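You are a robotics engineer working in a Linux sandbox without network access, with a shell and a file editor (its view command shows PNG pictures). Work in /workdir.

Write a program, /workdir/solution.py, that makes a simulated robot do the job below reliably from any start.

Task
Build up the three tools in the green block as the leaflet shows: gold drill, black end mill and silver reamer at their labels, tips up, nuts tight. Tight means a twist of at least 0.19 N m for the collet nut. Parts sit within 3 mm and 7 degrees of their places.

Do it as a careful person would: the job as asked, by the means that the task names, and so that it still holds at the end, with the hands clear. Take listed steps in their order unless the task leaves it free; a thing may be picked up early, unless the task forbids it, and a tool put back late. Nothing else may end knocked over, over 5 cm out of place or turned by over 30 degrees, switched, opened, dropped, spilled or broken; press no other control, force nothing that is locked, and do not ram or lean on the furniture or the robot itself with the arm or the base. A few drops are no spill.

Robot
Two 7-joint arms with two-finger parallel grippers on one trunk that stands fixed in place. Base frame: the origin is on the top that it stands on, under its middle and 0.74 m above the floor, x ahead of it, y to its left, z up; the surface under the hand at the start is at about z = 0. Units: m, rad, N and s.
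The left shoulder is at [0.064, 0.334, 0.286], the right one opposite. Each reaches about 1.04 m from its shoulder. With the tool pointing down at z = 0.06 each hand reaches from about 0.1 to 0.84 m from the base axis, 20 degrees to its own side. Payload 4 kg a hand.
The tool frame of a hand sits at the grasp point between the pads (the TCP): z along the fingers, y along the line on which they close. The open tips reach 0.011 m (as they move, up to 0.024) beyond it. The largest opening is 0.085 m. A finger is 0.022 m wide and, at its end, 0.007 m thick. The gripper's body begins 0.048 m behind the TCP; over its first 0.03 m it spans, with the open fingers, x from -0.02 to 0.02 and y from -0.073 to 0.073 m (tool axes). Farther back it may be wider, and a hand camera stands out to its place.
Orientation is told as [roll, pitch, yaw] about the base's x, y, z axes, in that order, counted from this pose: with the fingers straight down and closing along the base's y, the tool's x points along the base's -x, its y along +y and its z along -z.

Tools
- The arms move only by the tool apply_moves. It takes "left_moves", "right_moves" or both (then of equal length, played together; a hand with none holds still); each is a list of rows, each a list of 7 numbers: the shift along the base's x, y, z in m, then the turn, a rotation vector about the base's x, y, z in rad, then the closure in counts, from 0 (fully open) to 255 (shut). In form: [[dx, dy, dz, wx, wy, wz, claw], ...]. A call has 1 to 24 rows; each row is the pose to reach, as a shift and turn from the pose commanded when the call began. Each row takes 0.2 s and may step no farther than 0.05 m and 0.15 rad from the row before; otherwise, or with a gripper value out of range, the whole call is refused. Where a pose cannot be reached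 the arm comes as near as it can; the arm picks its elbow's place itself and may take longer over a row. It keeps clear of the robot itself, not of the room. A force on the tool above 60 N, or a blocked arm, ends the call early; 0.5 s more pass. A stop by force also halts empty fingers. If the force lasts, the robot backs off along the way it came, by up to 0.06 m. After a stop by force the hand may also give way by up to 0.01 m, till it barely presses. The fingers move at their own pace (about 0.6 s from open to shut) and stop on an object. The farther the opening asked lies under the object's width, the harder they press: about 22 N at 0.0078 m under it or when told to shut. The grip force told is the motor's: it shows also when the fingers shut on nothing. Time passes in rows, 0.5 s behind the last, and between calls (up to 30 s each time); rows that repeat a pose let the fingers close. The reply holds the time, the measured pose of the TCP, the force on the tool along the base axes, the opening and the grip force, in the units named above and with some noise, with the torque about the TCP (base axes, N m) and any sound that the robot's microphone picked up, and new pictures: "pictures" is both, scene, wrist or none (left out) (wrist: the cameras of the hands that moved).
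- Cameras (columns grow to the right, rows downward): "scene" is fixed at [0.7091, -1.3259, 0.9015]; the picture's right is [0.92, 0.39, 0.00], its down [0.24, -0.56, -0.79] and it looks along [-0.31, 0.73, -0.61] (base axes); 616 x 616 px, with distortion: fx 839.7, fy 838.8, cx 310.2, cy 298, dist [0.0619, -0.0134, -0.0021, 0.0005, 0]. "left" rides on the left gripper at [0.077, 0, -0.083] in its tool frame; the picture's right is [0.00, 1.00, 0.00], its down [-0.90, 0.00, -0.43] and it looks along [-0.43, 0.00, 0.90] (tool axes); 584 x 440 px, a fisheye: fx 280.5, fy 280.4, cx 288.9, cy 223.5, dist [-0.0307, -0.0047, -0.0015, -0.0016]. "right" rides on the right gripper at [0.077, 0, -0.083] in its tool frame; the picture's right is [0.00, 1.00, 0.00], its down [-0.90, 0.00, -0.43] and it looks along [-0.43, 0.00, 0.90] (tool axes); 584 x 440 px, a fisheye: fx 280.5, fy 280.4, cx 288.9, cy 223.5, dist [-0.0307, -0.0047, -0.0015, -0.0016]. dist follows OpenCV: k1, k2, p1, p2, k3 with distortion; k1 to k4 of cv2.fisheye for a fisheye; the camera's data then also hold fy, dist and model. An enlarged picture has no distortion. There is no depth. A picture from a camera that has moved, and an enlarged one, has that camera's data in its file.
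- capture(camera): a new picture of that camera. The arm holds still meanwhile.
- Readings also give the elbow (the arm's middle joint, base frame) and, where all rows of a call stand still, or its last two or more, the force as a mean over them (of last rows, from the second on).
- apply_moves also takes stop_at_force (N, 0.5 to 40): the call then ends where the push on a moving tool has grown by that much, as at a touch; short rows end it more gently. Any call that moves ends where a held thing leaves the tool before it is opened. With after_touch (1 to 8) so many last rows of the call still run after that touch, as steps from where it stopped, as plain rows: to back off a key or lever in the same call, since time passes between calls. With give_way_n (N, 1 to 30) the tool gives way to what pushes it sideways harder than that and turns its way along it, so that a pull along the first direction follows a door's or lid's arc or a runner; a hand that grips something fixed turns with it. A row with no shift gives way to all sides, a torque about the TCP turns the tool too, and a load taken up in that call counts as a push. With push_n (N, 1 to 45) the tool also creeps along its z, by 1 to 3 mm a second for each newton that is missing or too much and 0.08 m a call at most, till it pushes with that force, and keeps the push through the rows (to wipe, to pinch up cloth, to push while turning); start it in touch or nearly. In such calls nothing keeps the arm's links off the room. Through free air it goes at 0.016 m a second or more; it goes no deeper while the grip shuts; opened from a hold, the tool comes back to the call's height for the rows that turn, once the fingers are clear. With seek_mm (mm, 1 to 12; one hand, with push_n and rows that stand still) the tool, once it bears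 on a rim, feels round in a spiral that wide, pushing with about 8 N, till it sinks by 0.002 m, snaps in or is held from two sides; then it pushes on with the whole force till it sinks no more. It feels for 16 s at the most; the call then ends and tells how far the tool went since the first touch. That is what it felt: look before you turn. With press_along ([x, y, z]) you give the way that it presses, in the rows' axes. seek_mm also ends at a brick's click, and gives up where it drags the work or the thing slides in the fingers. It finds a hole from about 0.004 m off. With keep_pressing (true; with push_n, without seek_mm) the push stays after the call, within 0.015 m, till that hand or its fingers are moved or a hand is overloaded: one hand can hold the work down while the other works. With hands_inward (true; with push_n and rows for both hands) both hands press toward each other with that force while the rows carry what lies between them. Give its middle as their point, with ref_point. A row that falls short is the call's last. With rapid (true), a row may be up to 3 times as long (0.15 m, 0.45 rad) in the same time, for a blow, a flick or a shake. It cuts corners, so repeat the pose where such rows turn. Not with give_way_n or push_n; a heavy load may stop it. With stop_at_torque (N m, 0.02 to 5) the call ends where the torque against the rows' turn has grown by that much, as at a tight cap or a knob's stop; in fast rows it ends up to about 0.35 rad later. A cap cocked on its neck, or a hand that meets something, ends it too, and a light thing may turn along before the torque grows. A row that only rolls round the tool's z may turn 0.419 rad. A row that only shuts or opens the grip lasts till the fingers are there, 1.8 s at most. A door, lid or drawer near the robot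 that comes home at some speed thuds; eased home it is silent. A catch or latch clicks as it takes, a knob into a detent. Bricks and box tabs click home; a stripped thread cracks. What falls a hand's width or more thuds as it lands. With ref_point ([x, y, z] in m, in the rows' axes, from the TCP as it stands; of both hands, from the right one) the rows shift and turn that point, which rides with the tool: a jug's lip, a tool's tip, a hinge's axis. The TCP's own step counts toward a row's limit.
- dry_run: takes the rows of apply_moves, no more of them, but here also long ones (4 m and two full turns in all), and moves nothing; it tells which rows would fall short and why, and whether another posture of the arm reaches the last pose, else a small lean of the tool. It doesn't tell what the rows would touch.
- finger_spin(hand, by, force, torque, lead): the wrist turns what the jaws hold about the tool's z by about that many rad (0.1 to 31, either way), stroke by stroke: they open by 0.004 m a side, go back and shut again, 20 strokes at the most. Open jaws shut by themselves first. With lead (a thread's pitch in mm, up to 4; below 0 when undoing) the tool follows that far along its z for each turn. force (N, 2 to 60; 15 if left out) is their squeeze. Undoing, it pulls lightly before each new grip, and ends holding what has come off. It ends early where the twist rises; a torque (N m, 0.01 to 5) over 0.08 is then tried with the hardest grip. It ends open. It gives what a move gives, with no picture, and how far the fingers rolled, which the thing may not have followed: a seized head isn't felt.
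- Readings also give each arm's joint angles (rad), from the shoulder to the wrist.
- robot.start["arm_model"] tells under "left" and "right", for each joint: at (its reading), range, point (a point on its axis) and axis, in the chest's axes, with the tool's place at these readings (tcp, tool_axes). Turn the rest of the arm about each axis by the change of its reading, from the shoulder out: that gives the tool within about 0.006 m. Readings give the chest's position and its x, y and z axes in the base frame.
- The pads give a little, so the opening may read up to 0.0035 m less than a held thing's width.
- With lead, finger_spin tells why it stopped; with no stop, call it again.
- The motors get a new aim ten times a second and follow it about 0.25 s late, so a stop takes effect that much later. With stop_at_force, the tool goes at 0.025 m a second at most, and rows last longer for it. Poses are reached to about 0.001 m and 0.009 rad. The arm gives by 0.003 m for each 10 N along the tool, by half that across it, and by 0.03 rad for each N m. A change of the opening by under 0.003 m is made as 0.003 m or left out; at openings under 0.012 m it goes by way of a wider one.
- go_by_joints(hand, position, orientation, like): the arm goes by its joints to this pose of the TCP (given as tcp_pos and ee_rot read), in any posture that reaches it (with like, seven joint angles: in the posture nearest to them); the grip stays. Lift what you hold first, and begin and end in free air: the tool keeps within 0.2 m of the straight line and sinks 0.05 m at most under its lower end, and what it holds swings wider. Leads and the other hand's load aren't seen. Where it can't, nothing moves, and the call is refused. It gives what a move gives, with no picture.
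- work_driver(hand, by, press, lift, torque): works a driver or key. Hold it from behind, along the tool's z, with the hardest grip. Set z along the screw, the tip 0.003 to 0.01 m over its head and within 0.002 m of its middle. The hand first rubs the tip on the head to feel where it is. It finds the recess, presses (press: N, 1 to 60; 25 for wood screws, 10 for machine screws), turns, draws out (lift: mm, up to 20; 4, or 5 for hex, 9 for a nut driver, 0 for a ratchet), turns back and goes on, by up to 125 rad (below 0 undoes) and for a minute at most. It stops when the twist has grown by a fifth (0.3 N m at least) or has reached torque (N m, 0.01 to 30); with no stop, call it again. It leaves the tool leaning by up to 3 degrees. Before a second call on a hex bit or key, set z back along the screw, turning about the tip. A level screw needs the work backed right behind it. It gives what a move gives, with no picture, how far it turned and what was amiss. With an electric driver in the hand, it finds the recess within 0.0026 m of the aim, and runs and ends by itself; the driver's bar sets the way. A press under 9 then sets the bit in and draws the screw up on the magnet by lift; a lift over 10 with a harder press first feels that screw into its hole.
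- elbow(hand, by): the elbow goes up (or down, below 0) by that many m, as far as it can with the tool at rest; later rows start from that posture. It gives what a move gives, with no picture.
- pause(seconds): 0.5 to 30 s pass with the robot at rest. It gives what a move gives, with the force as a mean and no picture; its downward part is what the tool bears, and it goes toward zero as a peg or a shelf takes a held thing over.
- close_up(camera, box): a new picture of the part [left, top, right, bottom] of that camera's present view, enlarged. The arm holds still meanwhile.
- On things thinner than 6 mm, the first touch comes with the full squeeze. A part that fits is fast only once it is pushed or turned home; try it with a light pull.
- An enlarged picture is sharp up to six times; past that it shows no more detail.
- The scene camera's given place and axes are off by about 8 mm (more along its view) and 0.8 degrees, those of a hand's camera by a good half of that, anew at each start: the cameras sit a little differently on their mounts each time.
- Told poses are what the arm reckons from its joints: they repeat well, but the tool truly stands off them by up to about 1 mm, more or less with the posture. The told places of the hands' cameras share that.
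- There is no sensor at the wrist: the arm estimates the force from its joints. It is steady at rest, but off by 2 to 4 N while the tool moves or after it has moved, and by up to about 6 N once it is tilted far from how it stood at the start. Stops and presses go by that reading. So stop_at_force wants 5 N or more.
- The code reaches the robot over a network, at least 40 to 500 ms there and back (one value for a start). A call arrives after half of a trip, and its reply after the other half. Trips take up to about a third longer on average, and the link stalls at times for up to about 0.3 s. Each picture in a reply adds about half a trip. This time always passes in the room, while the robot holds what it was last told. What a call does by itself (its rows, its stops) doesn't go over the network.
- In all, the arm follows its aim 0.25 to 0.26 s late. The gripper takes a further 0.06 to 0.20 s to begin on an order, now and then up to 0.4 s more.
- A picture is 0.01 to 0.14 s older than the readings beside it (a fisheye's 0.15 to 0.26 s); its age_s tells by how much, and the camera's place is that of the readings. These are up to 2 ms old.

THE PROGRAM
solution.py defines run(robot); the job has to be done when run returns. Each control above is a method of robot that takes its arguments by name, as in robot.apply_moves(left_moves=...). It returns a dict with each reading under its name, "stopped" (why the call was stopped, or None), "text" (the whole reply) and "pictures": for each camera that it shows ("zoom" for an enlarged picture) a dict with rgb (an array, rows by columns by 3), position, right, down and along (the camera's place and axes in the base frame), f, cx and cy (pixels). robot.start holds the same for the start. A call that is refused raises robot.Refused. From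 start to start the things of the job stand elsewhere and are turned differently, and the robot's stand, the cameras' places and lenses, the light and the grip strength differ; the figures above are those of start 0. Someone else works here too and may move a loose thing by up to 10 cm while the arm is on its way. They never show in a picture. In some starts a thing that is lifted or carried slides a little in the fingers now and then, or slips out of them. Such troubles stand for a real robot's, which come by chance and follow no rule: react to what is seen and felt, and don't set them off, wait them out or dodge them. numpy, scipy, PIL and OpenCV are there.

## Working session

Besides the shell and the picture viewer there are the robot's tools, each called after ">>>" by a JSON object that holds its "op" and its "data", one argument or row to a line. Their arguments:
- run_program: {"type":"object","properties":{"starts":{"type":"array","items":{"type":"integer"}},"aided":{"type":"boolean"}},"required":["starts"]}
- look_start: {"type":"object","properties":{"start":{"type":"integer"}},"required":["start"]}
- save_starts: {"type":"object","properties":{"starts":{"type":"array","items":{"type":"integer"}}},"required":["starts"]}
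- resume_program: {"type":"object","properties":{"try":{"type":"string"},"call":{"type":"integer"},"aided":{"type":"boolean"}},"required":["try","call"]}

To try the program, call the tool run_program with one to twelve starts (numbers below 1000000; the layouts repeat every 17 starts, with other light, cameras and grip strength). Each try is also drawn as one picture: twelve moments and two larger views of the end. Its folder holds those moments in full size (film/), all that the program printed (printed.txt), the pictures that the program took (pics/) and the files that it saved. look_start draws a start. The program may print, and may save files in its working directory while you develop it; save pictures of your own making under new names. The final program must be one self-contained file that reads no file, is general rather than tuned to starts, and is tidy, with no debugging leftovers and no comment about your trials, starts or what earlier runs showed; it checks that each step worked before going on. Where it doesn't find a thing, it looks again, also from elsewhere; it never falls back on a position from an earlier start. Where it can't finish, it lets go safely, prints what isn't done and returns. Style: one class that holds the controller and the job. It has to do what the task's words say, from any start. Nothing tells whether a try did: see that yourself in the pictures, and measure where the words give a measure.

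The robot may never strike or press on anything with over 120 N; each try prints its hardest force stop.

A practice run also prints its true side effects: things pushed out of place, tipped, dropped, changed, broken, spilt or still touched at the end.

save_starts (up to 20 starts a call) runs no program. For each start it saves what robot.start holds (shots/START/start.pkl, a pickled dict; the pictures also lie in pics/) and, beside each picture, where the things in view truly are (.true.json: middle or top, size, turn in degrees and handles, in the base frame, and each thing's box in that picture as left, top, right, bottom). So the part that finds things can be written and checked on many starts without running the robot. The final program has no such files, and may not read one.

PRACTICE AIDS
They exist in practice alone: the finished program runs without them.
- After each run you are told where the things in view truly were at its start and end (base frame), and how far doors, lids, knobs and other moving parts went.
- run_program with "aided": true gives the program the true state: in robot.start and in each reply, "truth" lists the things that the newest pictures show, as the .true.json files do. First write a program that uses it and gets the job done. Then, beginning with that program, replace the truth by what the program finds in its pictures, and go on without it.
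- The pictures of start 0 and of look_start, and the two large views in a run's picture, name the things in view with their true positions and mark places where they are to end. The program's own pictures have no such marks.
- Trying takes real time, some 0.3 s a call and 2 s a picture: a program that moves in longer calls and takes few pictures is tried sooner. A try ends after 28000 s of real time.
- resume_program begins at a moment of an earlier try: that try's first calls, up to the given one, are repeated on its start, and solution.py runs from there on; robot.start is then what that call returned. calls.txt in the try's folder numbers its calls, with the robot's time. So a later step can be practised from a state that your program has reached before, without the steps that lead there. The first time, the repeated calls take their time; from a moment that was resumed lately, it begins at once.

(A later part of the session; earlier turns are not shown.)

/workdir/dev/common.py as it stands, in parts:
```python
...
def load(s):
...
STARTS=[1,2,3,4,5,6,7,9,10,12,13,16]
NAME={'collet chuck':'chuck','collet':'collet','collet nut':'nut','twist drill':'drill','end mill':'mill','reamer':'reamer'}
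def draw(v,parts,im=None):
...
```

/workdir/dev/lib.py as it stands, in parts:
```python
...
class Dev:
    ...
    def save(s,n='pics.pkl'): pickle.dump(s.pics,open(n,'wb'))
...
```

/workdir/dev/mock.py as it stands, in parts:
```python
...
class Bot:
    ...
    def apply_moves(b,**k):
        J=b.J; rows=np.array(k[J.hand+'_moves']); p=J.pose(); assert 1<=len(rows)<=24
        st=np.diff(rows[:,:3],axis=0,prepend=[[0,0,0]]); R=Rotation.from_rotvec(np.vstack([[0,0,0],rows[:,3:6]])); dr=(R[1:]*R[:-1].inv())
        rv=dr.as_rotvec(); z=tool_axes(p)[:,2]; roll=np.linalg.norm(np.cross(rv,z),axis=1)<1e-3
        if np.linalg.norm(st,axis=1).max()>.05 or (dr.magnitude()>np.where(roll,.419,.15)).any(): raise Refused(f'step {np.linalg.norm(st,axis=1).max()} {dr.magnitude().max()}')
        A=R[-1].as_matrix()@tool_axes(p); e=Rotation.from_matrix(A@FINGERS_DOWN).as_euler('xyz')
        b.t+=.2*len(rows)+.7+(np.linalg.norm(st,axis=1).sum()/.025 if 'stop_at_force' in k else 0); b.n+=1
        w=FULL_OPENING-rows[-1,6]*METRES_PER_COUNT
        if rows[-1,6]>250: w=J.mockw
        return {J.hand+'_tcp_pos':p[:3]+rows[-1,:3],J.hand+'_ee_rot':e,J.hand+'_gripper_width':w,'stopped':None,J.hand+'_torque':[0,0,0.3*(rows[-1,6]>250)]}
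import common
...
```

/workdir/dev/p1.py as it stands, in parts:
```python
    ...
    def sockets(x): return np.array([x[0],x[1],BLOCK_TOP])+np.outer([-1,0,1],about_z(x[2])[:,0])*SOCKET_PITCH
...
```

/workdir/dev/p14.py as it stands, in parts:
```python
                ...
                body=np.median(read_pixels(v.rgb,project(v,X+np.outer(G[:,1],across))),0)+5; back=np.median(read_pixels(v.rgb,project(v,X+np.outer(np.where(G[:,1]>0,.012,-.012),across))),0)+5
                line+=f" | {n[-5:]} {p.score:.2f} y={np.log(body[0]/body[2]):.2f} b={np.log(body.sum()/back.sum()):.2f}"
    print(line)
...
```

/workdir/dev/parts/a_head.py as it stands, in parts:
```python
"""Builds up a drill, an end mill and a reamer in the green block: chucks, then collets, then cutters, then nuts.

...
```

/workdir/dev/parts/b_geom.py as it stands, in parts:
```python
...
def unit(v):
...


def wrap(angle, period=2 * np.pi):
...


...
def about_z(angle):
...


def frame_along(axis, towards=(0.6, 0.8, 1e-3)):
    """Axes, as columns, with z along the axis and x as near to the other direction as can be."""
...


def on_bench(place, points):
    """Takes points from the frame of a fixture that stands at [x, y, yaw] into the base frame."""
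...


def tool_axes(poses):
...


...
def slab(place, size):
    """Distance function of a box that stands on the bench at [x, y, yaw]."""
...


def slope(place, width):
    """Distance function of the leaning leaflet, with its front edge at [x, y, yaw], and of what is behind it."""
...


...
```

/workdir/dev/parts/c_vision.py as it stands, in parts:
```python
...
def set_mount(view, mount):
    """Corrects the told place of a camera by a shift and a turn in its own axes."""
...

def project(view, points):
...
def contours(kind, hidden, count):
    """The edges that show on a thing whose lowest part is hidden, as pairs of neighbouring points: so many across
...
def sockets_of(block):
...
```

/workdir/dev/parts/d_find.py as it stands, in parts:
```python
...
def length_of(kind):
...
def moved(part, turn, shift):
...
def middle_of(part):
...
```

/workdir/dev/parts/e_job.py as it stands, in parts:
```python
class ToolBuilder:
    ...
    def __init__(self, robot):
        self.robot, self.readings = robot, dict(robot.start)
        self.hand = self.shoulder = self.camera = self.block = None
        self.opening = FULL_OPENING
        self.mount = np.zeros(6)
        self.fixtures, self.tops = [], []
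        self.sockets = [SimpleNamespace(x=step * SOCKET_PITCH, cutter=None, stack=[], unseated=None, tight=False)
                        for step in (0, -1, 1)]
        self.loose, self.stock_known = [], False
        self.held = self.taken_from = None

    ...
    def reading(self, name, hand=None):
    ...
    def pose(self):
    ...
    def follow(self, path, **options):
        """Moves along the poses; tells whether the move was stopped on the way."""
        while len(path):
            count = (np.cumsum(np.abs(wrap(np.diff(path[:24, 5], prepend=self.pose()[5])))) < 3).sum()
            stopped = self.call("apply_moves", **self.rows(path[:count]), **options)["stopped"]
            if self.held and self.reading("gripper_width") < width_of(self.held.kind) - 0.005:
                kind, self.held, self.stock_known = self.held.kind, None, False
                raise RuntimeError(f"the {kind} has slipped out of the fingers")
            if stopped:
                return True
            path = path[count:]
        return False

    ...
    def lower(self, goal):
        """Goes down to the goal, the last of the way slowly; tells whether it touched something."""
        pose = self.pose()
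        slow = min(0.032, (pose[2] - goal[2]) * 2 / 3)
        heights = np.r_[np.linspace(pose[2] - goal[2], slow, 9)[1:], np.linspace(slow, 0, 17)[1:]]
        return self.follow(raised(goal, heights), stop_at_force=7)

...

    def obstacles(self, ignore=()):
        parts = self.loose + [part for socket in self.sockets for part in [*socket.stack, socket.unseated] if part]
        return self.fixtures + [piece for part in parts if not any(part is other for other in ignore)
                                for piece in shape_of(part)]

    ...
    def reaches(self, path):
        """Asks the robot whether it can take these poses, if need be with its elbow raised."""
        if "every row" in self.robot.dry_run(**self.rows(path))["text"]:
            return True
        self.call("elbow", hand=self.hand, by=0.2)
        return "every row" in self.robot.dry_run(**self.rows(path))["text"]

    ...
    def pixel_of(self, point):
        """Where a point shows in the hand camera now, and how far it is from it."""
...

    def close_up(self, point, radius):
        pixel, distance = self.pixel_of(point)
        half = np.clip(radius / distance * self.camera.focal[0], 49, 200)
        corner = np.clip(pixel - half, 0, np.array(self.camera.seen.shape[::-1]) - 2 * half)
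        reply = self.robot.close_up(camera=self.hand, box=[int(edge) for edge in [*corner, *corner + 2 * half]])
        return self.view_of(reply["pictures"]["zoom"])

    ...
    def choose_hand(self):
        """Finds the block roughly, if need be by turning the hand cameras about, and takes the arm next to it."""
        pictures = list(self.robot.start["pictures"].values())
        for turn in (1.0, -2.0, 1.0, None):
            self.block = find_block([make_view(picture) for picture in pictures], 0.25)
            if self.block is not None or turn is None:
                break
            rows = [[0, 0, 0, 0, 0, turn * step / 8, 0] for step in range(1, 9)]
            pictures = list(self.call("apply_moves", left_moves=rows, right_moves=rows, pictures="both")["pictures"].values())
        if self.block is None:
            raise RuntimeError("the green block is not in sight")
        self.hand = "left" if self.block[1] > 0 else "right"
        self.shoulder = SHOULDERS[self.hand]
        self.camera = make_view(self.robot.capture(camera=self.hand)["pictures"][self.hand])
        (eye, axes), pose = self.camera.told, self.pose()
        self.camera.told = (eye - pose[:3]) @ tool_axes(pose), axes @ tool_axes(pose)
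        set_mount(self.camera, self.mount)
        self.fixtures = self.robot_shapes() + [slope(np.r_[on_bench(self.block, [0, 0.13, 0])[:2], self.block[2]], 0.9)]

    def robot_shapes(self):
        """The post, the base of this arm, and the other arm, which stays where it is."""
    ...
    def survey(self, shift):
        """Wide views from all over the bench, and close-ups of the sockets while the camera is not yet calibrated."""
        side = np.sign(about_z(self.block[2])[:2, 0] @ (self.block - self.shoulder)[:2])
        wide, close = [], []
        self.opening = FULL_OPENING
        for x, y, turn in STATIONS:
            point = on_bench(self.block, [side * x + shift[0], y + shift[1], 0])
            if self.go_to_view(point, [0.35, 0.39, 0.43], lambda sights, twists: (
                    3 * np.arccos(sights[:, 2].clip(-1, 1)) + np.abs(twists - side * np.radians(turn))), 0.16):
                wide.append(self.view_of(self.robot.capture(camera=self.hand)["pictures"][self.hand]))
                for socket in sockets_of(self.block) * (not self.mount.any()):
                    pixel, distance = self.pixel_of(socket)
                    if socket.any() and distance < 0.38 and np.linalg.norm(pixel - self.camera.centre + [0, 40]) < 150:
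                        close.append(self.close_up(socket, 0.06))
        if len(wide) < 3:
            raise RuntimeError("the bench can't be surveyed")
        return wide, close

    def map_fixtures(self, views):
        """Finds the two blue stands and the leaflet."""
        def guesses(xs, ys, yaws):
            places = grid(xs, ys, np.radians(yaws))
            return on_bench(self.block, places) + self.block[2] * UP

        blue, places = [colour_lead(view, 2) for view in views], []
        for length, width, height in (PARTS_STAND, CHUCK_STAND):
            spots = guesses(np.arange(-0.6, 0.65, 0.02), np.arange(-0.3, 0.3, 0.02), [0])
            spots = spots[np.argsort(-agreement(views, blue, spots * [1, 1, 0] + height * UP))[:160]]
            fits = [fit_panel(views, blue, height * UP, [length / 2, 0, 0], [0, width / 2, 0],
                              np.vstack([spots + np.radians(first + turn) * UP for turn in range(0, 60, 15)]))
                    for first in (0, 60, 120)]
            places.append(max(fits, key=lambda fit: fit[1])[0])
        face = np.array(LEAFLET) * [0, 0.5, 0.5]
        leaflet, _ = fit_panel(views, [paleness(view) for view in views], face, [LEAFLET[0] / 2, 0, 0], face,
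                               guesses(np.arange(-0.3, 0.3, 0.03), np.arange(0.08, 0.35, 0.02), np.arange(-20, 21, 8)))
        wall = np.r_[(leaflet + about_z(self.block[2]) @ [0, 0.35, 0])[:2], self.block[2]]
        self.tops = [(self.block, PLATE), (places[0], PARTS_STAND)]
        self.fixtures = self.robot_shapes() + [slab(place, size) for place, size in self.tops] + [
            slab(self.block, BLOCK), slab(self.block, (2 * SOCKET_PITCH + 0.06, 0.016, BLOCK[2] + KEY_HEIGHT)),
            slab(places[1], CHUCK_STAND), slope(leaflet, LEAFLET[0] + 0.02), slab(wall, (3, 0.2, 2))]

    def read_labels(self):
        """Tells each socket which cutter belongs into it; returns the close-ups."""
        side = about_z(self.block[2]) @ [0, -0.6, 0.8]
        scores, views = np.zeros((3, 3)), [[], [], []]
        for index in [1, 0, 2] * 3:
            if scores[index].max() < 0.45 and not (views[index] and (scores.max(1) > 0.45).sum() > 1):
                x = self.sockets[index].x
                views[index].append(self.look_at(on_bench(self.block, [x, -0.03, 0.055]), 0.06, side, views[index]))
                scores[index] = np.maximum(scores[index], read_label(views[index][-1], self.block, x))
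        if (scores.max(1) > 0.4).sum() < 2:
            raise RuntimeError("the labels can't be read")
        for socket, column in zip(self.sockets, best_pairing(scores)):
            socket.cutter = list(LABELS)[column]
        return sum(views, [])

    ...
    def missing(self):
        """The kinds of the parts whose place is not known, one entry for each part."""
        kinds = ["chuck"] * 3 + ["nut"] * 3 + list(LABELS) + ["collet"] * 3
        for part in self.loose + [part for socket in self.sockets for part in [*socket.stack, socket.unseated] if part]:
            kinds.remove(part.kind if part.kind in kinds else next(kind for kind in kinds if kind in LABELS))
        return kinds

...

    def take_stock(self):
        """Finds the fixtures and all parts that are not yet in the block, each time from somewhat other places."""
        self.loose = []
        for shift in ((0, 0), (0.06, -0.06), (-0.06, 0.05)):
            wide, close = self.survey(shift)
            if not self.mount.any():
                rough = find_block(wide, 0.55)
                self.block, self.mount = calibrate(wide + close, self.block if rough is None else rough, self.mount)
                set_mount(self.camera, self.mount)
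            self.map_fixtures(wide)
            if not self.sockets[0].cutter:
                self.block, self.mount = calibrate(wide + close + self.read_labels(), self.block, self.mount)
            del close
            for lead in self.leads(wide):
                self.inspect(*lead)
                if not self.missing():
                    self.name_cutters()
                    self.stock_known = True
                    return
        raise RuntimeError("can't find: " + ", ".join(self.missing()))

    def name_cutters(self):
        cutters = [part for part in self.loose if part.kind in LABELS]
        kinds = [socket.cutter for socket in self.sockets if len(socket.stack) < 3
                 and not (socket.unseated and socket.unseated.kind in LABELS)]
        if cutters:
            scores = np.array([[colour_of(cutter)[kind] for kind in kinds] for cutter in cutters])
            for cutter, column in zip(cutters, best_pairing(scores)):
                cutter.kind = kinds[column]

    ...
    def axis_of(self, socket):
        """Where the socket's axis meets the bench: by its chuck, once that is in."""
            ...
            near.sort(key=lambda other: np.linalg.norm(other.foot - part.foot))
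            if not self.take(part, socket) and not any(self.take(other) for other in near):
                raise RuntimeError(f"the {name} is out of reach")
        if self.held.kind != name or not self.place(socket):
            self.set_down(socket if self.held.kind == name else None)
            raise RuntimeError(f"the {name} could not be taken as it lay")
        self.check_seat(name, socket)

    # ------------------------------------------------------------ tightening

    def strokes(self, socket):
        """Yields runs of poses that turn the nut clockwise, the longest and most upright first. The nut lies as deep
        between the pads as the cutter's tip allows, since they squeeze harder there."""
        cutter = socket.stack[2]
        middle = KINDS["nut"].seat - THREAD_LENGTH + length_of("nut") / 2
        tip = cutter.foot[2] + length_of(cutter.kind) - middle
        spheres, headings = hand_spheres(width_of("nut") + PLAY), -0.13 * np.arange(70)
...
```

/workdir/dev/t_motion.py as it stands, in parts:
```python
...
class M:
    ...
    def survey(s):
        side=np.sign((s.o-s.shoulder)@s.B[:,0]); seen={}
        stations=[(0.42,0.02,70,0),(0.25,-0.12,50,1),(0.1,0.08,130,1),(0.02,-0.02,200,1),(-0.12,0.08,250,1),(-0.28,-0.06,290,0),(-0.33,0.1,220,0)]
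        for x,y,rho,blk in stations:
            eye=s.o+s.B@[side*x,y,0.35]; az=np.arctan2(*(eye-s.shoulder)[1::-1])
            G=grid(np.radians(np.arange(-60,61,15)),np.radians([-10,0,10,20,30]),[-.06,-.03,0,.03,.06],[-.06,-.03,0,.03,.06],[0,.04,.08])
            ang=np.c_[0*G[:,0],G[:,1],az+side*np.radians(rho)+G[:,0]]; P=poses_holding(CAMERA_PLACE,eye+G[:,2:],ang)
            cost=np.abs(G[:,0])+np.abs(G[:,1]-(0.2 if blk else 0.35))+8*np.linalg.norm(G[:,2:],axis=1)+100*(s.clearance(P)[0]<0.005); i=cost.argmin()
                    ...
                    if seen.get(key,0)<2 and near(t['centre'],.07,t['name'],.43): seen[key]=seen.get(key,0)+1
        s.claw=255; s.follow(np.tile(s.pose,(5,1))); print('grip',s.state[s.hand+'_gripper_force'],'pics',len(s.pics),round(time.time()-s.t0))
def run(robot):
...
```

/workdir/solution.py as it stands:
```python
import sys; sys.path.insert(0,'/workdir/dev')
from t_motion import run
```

```bash
cd /workdir/dev && python3 - <<'E'
s=open('parts/e_job.py').read()
def rep(a,b):
    global s
    assert s.count(a)>=1,a
    s=s.replace(a,b)
rep("stack=[], unseated=None, tight=False","stack=[], tight=False")
rep("self.held = self.taken_from = None","self.held = self.taken_from = self.unseated = None")
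rep('''    def obstacles(self, ignore=()):
        parts = self.loose + [part for socket in self.sockets for part in [*socket.stack, socket.unseated] if part]
        return self.fixtures + [piece for part in parts if not any(part is other for other in ignore)
''','''    def known_parts(self):
        stacked = [part for socket in self.sockets for part in socket.stack]
        return self.loose + stacked + [self.unseated] * bool(self.unseated)

    def obstacles(self, ignore=()):
        return self.fixtures + [piece for part in self.known_parts() if not any(part is other for other in ignore)
''')
rep("for part in self.loose + [part for socket in self.sockets for part in [*socket.stack, socket.unseated] if part]:","for part in self.known_parts():")
rep('''        kinds = [socket.cutter for socket in self.sockets if len(socket.stack) < 3
                 and not (socket.unseated and socket.unseated.kind in LABELS)]
''','''        placed = [part.kind for part in self.known_parts()[len(self.loose):]]
        kinds = [kind for kind in LABELS if kind not in placed]
''')
rep("socket.unseated","self.unseated")
open('parts/e_job.py','w').write(s)
E
export LOOK=0; (timeout 550 python3 mock.py 4 9 > o1.txt 2>&1 & timeout 550 python3 mock.py 5 16 10 > o2.txt 2>&1; wait); cat o1.txt o2.txt | grep -v "^  .0...  [a-z]* at [^t]*tilt 0 rp \[ *-\?0\. *-\?[12]\?0\.\] lean -\?[12]\?0 gap [0-9]*.[0-9]  drop" | cut -c1-270
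```

```text
== start 4 right
  looks: sim 0 cpu 0
Once more: the chuck could not be taken as it lay.
  +0.10  chuck at [ 0.15 -0.35] tilt 90 rp [-40.   0.] lean -90 gap 1.5 chuck at [ 0.57 -0.49] tilt 73 rp [-0. 33.] lean -40 gap 12.8  drop -0.0 room 0.073 slot 0 [sim 77 cpu 14.1]
  +0.10  collet at [ 0.17 -0.38] tilt 0 rp [  0. -30.] lean -30 gap 16.7  drop 8.6 room 0.065 [sim 29 cpu 0.7]
  total sim 533 calls 194
== start 9 right
  looks: sim 0 cpu 0
  +0.00  chuck at [ 0.16 -0.33] tilt 0 rp [ -0. -30.] lean -30 gap 30.1  drop -0.0 room 0.080 slot 0 [sim 33 cpu 0.9]
  -0.10  chuck at [ 0.4  -0.21] tilt 73 rp [20. 21.] lean -50 gap 3.0  drop -0.0 room 0.057 slot 0 [sim 41 cpu 0.5]
  +0.10  chuck at [ 0.24 -0.06] tilt 73 rp [39. 14.] lean -50 gap 6.5  drop -0.0 room 0.033 slot 0 [sim 45 cpu 0.6]
  total sim 489 calls 187
== start 5 right
  looks: sim 0 cpu 0
Once more: the collet could not be taken as it lay.
  +0.10  collet at [ 0.32 -0.16] tilt 82 rp [10.  2.] lean -80 gap 1.3 collet at [ 0.4  -0.61] tilt 83 rp [  0. -43.] lean 40 gap 2.6  drop 7.0 room 0.019 [sim 80 cpu 7.2]
  total sim 523 calls 197
== start 16 left
  looks: sim 0 cpu 0
Once more: the collet could not be taken as it lay.
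  +0.10  collet at [0.32 0.23] tilt 82 rp [-0.  2.] lean -80 gap 5.3 collet at [0.28 0.56] tilt 83 rp [-0. 33.] lean -50 gap 1.1  drop 9.7 room 0.073 [sim 72 cpu 2.7]
  total sim 525 calls 196
== start 10 right
  looks: sim 0 cpu 0
  -0.10  chuck at [ 0.15 -0.31] tilt 0 rp [ -0. -30.] lean -30 gap 12.3  drop -0.0 room 0.061 slot 0 [sim 33 cpu 0.7]
  +0.10  chuck at [ 0.11 -0.18] tilt 73 rp [-64.   4.] lean -40 gap 4.3  drop -0.0 room 0.051 slot 0 [sim 42 cpu 0.3]
  total sim 475 calls 184
```

```bash
cd /workdir/dev && head -20 ../runs/018_start4/calls.txt && python3 - <<'E'
s=open('parts/e_job.py').read()
def rep(a,b):
    global s
    assert s.count(a)>=1,a
    s=s.replace(a,b)
a=s.index("        wall = np.r_[(leaflet"); b=s.index("    def read_labels")
s=s[:a]+'''        self.set_fixtures(*places, leaflet)

    def set_fixtures(self, parts_stand, chuck_stand, leaflet):
        wall = np.r_[(leaflet + about_z(self.block[2]) @ [0, 0.35, 0])[:2], self.block[2]]
        keys = (2 * SOCKET_PITCH + 0.06, 0.016, BLOCK[2] + KEY_HEIGHT)
        self.tops = [(self.block, PLATE), (parts_stand, PARTS_STAND)]
        slabs = self.tops + [(self.block, BLOCK), (self.block, keys), (chuck_stand, CHUCK_STAND), (wall, (3, 0.2, 2))]
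        self.fixtures = self.robot_shapes() + [slab(*each) for each in slabs] + [slope(leaflet, LEAFLET[0] + 0.02)]

'''+s[b:]
rep('''                for socket in sockets_of(self.block) * (not self.mount.any()):
                    pixel, distance = self.pixel_of(socket)
                    if socket.any() and distance < 0.38 and np.linalg.norm(pixel - self.camera.centre + [0, 40]) < 150:
                        close.append(self.close_up(socket, 0.06))
''','''                for socket in [] if self.mount.any() else sockets_of(self.block):
                    pixel, distance = self.pixel_of(socket)
                    if distance < 0.38 and np.linalg.norm(pixel - self.camera.centre + [0, 40]) < 150:
                        close.append(self.close_up(socket, 0.06))
''')
open('parts/e_job.py','w').write(s)
E
cat > parts/z_dev.py <<'E'


# ================================================================ DEV ONLY
import pickle, time, resource, glob, os
np.set_printoptions(precision=4, suppress=True, linewidth=200)
CFG = {}
exec(open('/workdir/dev/cfg.py').read(), CFG)
NAME = {'collet chuck': 'chuck', 'collet': 'collet', 'collet nut': 'nut', 'twist drill': 'drill', 'end mill': 'mill', 'reamer': 'reamer'}
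LOG = open('log.txt', 'w')
_print = print
class Spy:
    def __init__(s, robot): s.r = robot; s.start = robot.start; s.Refused = robot.Refused; s.n = 0; s.t = robot.start.get('time', 0); s.truth = []; s.t0 = time.time(); s.np = 0
    def __getattr__(s, name):
        def f(**k):
            s.n += 1
            try: r = getattr(s.r, name)(**k)
            except s.Refused as e: log('REFUSED', name, e); raise
            s.t = r.get('time', s.t)
            if r.get('pictures'): s.truth = r.get('truth') or []; s.np += 1
            if name == 'dry_run':
                if 'every row' not in r['text']: log('  dry:', r['text'][:400].replace('\n', '|'))
            elif name not in ('capture', 'close_up'):
                odd = [l for l in r['text'].split('\n') if not l.startswith(('time', 'left_', 'right_', 'chest'))]
                h = 'left' if 'left_moves' in k or k.get('hand') == 'left' else 'right'
                o = {a: b for a, b in k.items() if not a.endswith('moves')}
                log('   ', name[:5], len(k.get(h + '_moves', [])), o or '', np.array(r[h + '_tcp_pos']), np.array(r[h + '_ee_rot']), 'F', np.array(r[h + '_ft_force']), 'Tz', r[h + '_torque'][2], 'w', r[h + '_gripper_width'], r[h + '_gripper_force'], '|'.join(odd)[:400])
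            return r
        return f
def log(*a):
    _print(f'[{SPY.n} {SPY.t:.0f}s {time.time() - SPY.t0:.0f}r]', *a, file=LOG, flush=True)
def print(*a):
    log('PRINT', *a); _print(f'[{SPY.n} {SPY.t:.0f}s]', *a)
def err(p):
    T = [t for t in SPY.truth if t['name'] in NAME and (NAME[t['name']] == p.kind or p.kind in LABELS and NAME[t['name']] in LABELS)]
    s = f'{p.kind} mid {middle_of(p)} tilt {np.degrees(np.arccos(np.clip(p.axis[2], -1, 1))):.1f} score {p.score:.2f}'
    if T:
        t = min(T, key=lambda t: np.linalg.norm(middle_of(p) - t['centre']))
        s += f" ERR {np.round(1e3 * (middle_of(p) - t['centre']), 1)} true tilt {t['tilt']}"
        if p.kind == 'chuck' and t['tilt'] < 20: s += f" slot err {np.degrees(wrap(np.arctan2(p.slot[1], p.slot[0]) - np.radians(t['yaw']), np.pi)):.0f}"
    return s
def shot(v, parts, tag):
    im = v.rgb.copy()
    for p in parts:
        sight = unit(v.eye - p.foot - p.axis * length_of(p.kind) * .7); st = int(round(np.degrees(np.arccos(sight @ p.axis)) / 4))
        X = contours(p.kind, p.hidden, 64)[st][0] @ frame_along(p.axis, sight).T + p.foot
        for k, u in enumerate(project(v, X)): cv2.circle(im, (int(u[0] * 16), int(u[1] * 16)), 20, (255, 0, 0) if k < 64 else (0, 255, 255), -1, cv2.LINE_AA, 4)
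    cv2.putText(im, f'{SPY.n} {tag} ' + ' '.join(f'{p.score:.2f}' for p in parts[:1]), (5, 30), 0, 1, (255, 255, 0), 2)
    Image.fromarray(im).save(f'o_{SPY.n:04d}_{tag}.jpg', quality=85)
_settle = settle
def settle(p, views):
    r = _settle(p, views); LAST.append(r); return r
LAST = []
class Dev(ToolBuilder):
    def close_up(J, *a):
        J.view = super().close_up(*a); return J.view
    def view_of(J, P):
        v = super().view_of(P)
        if CFG.get('KEEP'):
            pickle.dump(dict(P, rgb=cv2.imencode('.png', P['rgb'])[1], pose=J.pose(), width=J.reading('gripper_width'), mount=J.mount, truth=SPY.truth, held=J.held and {k: x for k, x in vars(J.held).items() if k != 'view'}), open(f'v_{SPY.n:04d}.pkl', 'wb'))
        return v
    def set_fixtures(J, *a):
        J.places = a; log('fixtures', J.block, J.mount, a); super().set_fixtures(*a)
    def read_labels(J):
        r = super().read_labels(); log('labels', [(s.x, s.cutter) for s in J.sockets], len(r)); return r
    def inspect(J, kinds, point, reach):
        n, c = len(J.loose), SPY.n; LAST.clear(); super().inspect(kinds, point, reach)
        if SPY.n > c:
            best = sorted(LAST, key=lambda p: -p.score)
            log('inspect', kinds[:2], point, '->', err(J.loose[-1]) if len(J.loose) > n else 'NOTHING', [(p.kind, round(float(p.score), 2)) for p in best[:3]])
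            shot(J.view, J.loose[n:] or best[:1], 'insp' if len(J.loose) > n else 'none')
    def take_stock(J):
        super().take_stock(); log('stock', [(p.kind, p.foot.round(3)) for p in J.loose], 'MB', resource.getrusage(0).ru_maxrss // 1024)
    def take(J, part, socket=None):
        log('take', err(part), 'socket', socket and socket.x)
        try: r = super().take(part, socket)
        finally:
            if LAST: log('seen', err(LAST[-1]))
        if r: log('taken', J.taken_from, 'held', J.held.foot, J.held.axis)
        return r
    def follow(J, path, **o):
        if o.get('stop_at_force') == 9 and LAST and not getattr(J, 'tightening', 0): log('hover', err(LAST[-1])); shot(J.view, LAST[-1:], 'hover')
        return super().follow(path, **o)
    def measure_held(J):
        f, a = J.held.foot, J.held.axis; v, ok = super().measure_held(); p = moved(J.held, tool_axes(J.pose()), J.pose()[:3])
        log('held', err(p), 'dfoot', (1e3 * (J.held.foot - f)).round(1), 'daxis', (J.held.axis - a).round(3), ok); shot(v, [p], 'held'); return v, ok
    def sighting(J, name, socket, heights):
        p = super().sighting(name, socket, heights); log('sight', err(p), 'foot', p.foot[2].round(4), 'axis off', (1e3 * (J.axis_of(socket) - on_bench(J.block, [socket.x, 0, 0]))).round(1)); shot(J.view, [p] + socket.stack[:1], 'sight'); return p
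    def persist(J, step, *a):
        if step.__name__ == 'install' and J.sockets[[s.x for s in J.sockets].index(a[1].x)].stack[("chuck", "collet", "cutter", "nut").index('cutter' if a[0] in LABELS else a[0]):]: return
        if step.__name__ == 'tighten' and (CFG.get('NOTIGHT') or a[0].tight): return
        if step.__name__ == 'take_stock' and J.stock_known: return
        if J.stock_known:
            for p in J.known_parts(): p.view = p.view if p.kind == 'chuck' else None
            strip = lambda p: p and {k: (None if k == 'view' else x) for k, x in vars(p).items()}
            pickle.dump(dict(block=J.block, mount=J.mount, places=J.places, hand=J.hand, told=J.camera.told, cam={k: x for k, x in vars(J.camera).items() if k in ('focal', 'centre', 'fisheye')}, opening=J.opening, readings={k: x for k, x in J.readings.items() if k != 'pictures'},
                             loose=[strip(p) for p in J.loose], sockets=[dict(vars(s), stack=[strip(p) for p in s.stack]) for s in J.sockets]), open(f'state_{SPY.n:04d}.pkl', 'wb'))
        log('=====', step.__name__, [getattr(x, 'x', x) for x in a]); J.tightening = step.__name__ == 'tighten'
        return super().persist(step, *a)
    def choose_hand(J):
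        if not CFG.get('STATE'): super().choose_hand(); return log('hand', J.hand, J.block)
        S = pickle.load(open(CFG['STATE'], 'rb')); SPY.n = int(CFG['STATE'][-8:-4])
        J.readings = {**S['readings'], **J.readings}; J.block, J.mount, J.hand, J.opening = S['block'], S['mount'], S['hand'], S['opening']; J.shoulder = SHOULDERS[J.hand]
        J.camera = SimpleNamespace(told=S['told'], seen=np.ones((440, 584)), **S['cam']); set_mount(J.camera, J.mount); J.set_fixtures(*S['places'])
        J.loose = [SimpleNamespace(**p) for p in S['loose']]; J.sockets = [SimpleNamespace(**dict(s, stack=[SimpleNamespace(**p) for p in s['stack']])) for s in S['sockets']]; J.stock_known = True
        if 'HOOK' in CFG: CFG['HOOK'](J, globals())
def run(robot):
    global SPY
    SPY = Spy(robot)
    try: Dev(SPY).run()
    except Exception:
        import traceback; print(traceback.format_exc()[-1500:])
    print('real', round(time.time() - SPY.t0), 'pics', SPY.np, 'MB', resource.getrusage(0).ru_maxrss // 1024)
E
cat > ../build.sh <<'E'
#!/bin/bash
cd /workdir
if [ "$1" = final ]; then cat dev/parts/[a-e]_*.py > solution.py; else cat dev/parts/[a-e]_*.py dev/parts/z_dev.py > solution.py; fi
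python3 -c "import ast;ast.parse(open('solution.py').read())" && wc -l solution.py
E
chmod +x ../build.sh; echo "NOTIGHT=1; KEEP=1" > cfg.py; ../build.sh
```

```text
1 0.2 s dry_run
2 2.6 s apply_moves
3 2.8 s capture
4 3.1 s close_up
5 3.4 s close_up
6 3.7 s close_up
7 4.1 s close_up
8 4.5 s dry_run
9 6.4 s apply_moves
10 6.7 s capture
11 7.0 s close_up
12 7.3 s close_up
13 7.7 s close_up
14 8.0 s dry_run
15 12.4 s apply_moves
16 12.6 s capture
17 12.9 s close_up
18 13.2 s close_up
19 13.6 s close_up
20 13.9 s close_up
1461 solution.py
```

>>> {"op": "run_program", "data": {
  "starts": [1,3],
  "aided": true
}}

```text
start 1: the program ran to its end; ended at 478 s after 818 calls; force stops 0; side effects: none; picture: runs/019_start1/film.png
truly, at the start (base frame, m): collet chuck middle [0.379, -0.169, 0.049], turned -19.0 degrees; collet middle [0.25, -0.426, 0.018], turned 170.0 degrees; twist drill middle [0.434, -0.547, 0.044], turned -74.0 degrees; collet chuck middle [0.238, -0.038, 0.049], turned -105.0 degrees; collet middle [0.221, -0.342, 0.018], turned 58.0 degrees; end mill middle [0.503, -0.527, 0.041], turned -74.0 degrees; collet chuck middle [0.15, -0.195, 0.049], turned 25.0 degrees; collet middle [0.293, -0.154, 0.018], turned 32.0 degrees; reamer middle [0.365, -0.567, 0.046], turned -74.0 degrees; collet nut middle [0.381, -0.622, 0.035], turned -74.0 degrees; collet nut middle [0.45, -0.602, 0.035], turned -74.0 degrees; collet nut middle [0.519, -0.582, 0.035], turned -74.0 degrees; leaflet middle [0.531, -0.078, 0.133], turned -48.0 degrees; collet stand middle [0.434, -0.547, 0.012], turned -74.0 degrees
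truly, at the end (base frame, m): collet chuck middle [0.379, -0.169, 0.049], turned -19.0 degrees; collet middle [0.25, -0.426, 0.018], turned 170.0 degrees; twist drill middle [0.434, -0.547, 0.044], turned -74.0 degrees; collet chuck middle [0.238, -0.038, 0.049], turned -105.0 degrees; collet middle [0.221, -0.342, 0.018], turned 58.0 degrees; end mill middle [0.503, -0.527, 0.041], turned -74.0 degrees; collet chuck middle [0.15, -0.195, 0.049], turned 25.0 degrees; collet middle [0.293, -0.154, 0.018], turned 32.0 degrees; reamer middle [0.365, -0.567, 0.046], turned -74.0 degrees; collet nut middle [0.381, -0.622, 0.035], turned -74.0 degrees; collet nut middle [0.45, -0.602, 0.035], turned -74.0 degrees; collet nut middle [0.519, -0.582, 0.035], turned -74.0 degrees; leaflet middle [0.531, -0.078, 0.133], turned -48.0 degrees; blue holder stand middle [0.071, -0.099, 0.028], turned -45.0 degrees
[88 102s] Once more: the camera can't be brought to look there.
[142 157s] Once more: the camera can't be brought to look there.
[297 263s] Once more: the chuck is out of reach.
[371 294s] Once more: the chuck is out of reach.
[445 324s] Once more: the chuck is out of reach.
[519 354s] Once more: the chuck is out of reach.
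[593 384s] Once more: the chuck is out of reach.
[667 415s] Once more: the chuck is out of reach.
[741 445s] Once more: the chuck is out of reach.
[815 475s] Stopped: the chuck is out of reach.
[815 475s] Not done for the mill: chuck, collet, cutter, nut, tightening.
[815 475s] Not done for the drill: chuck, collet, cutter, nut, tightening.
[815 475s] Not done for the reamer: chuck, collet, cutter, nut, tightening.
[818 478s] real 636 pics 58 MB 248

start 3: the program ran to its end; ended at 392 s after 320 calls; force stops 0; side effects: none; picture: runs/019_start3/film.png
truly, at the start (base frame, m): collet chuck middle [0.235, 0.366, 0.049], turned -27.0 degrees; collet middle [0.197, 0.427, 0.018], turned 80.0 degrees; twist drill middle [0.094, 0.119, 0.044], turned -133.0 degrees; collet chuck middle [0.449, 0.241, 0.049], turned -77.0 degrees; collet middle [0.406, 0.184, 0.018], turned 175.0 degrees; end mill middle [0.147, 0.071, 0.041], turned -133.0 degrees; collet chuck middle [0.247, 0.516, 0.049], turned -34.0 degrees; collet middle [0.181, 0.33, 0.018], turned -148.0 degrees; reamer middle [0.042, 0.168, 0.046], turned -133.0 degrees; collet nut middle [0.002, 0.126, 0.035], turned -133.0 degrees; collet nut middle [0.055, 0.077, 0.035], turned -133.0 degrees; collet nut middle [0.108, 0.028, 0.035], turned -133.0 degrees; leaflet middle [0.494, 0.007, 0.133], turned -140.0 degrees; blue holder stand middle [0.467, 0.495, 0.028], turned -135.0 degrees; collet stand middle [0.094, 0.119, 0.012], turned -133.0 degrees
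truly, at the end (base frame, m): collet chuck middle [0.235, 0.366, 0.049], turned -27.0 degrees; collet middle [0.197, 0.427, 0.018], turned 80.0 degrees; twist drill middle [0.094, 0.119, 0.044], turned -133.0 degrees; collet chuck middle [0.449, 0.241, 0.049], turned -77.0 degrees; collet middle [0.406, 0.184, 0.018], turned 175.0 degrees; end mill middle [0.147, 0.071, 0.041], turned -133.0 degrees; collet chuck middle [0.247, 0.516, 0.049], turned -34.0 degrees; collet middle [0.181, 0.33, 0.018], turned -148.0 degrees; reamer middle [0.042, 0.168, 0.046], turned -133.0 degrees; collet nut middle [0.002, 0.126, 0.035], turned -133.0 degrees; collet nut middle [0.055, 0.077, 0.035], turned -133.0 degrees; collet nut middle [0.108, 0.028, 0.035], turned -133.0 degrees; leaflet middle [0.494, 0.007, 0.133], turned -140.0 degrees; collet stand middle [0.094, 0.119, 0.012], turned -133.0 degrees
[38 39s] Once more: the camera can't be brought to look there.
[73 85s] Once more: the camera can't be brought to look there.
[111 134s] Once more: the camera can't be brought to look there.
[149 184s] Once more: the camera can't be brought to look there.
[192 233s] Once more: the camera can't be brought to look there.
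[230 284s] Once more: the camera can't be brought to look there.
[274 337s] Once more: the camera can't be brought to look there.
[318 389s] Stopped: the camera can't be brought to look there.
[318 389s] Not done for the tool: chuck, collet, cutter, nut, tightening.
[318 389s] Not done for the tool: chuck, collet, cutter, nut, tightening.
[318 389s] Not done for the tool: chuck, collet, cutter, nut, tightening.
[320 392s] real 615 pics 60 MB 164
```

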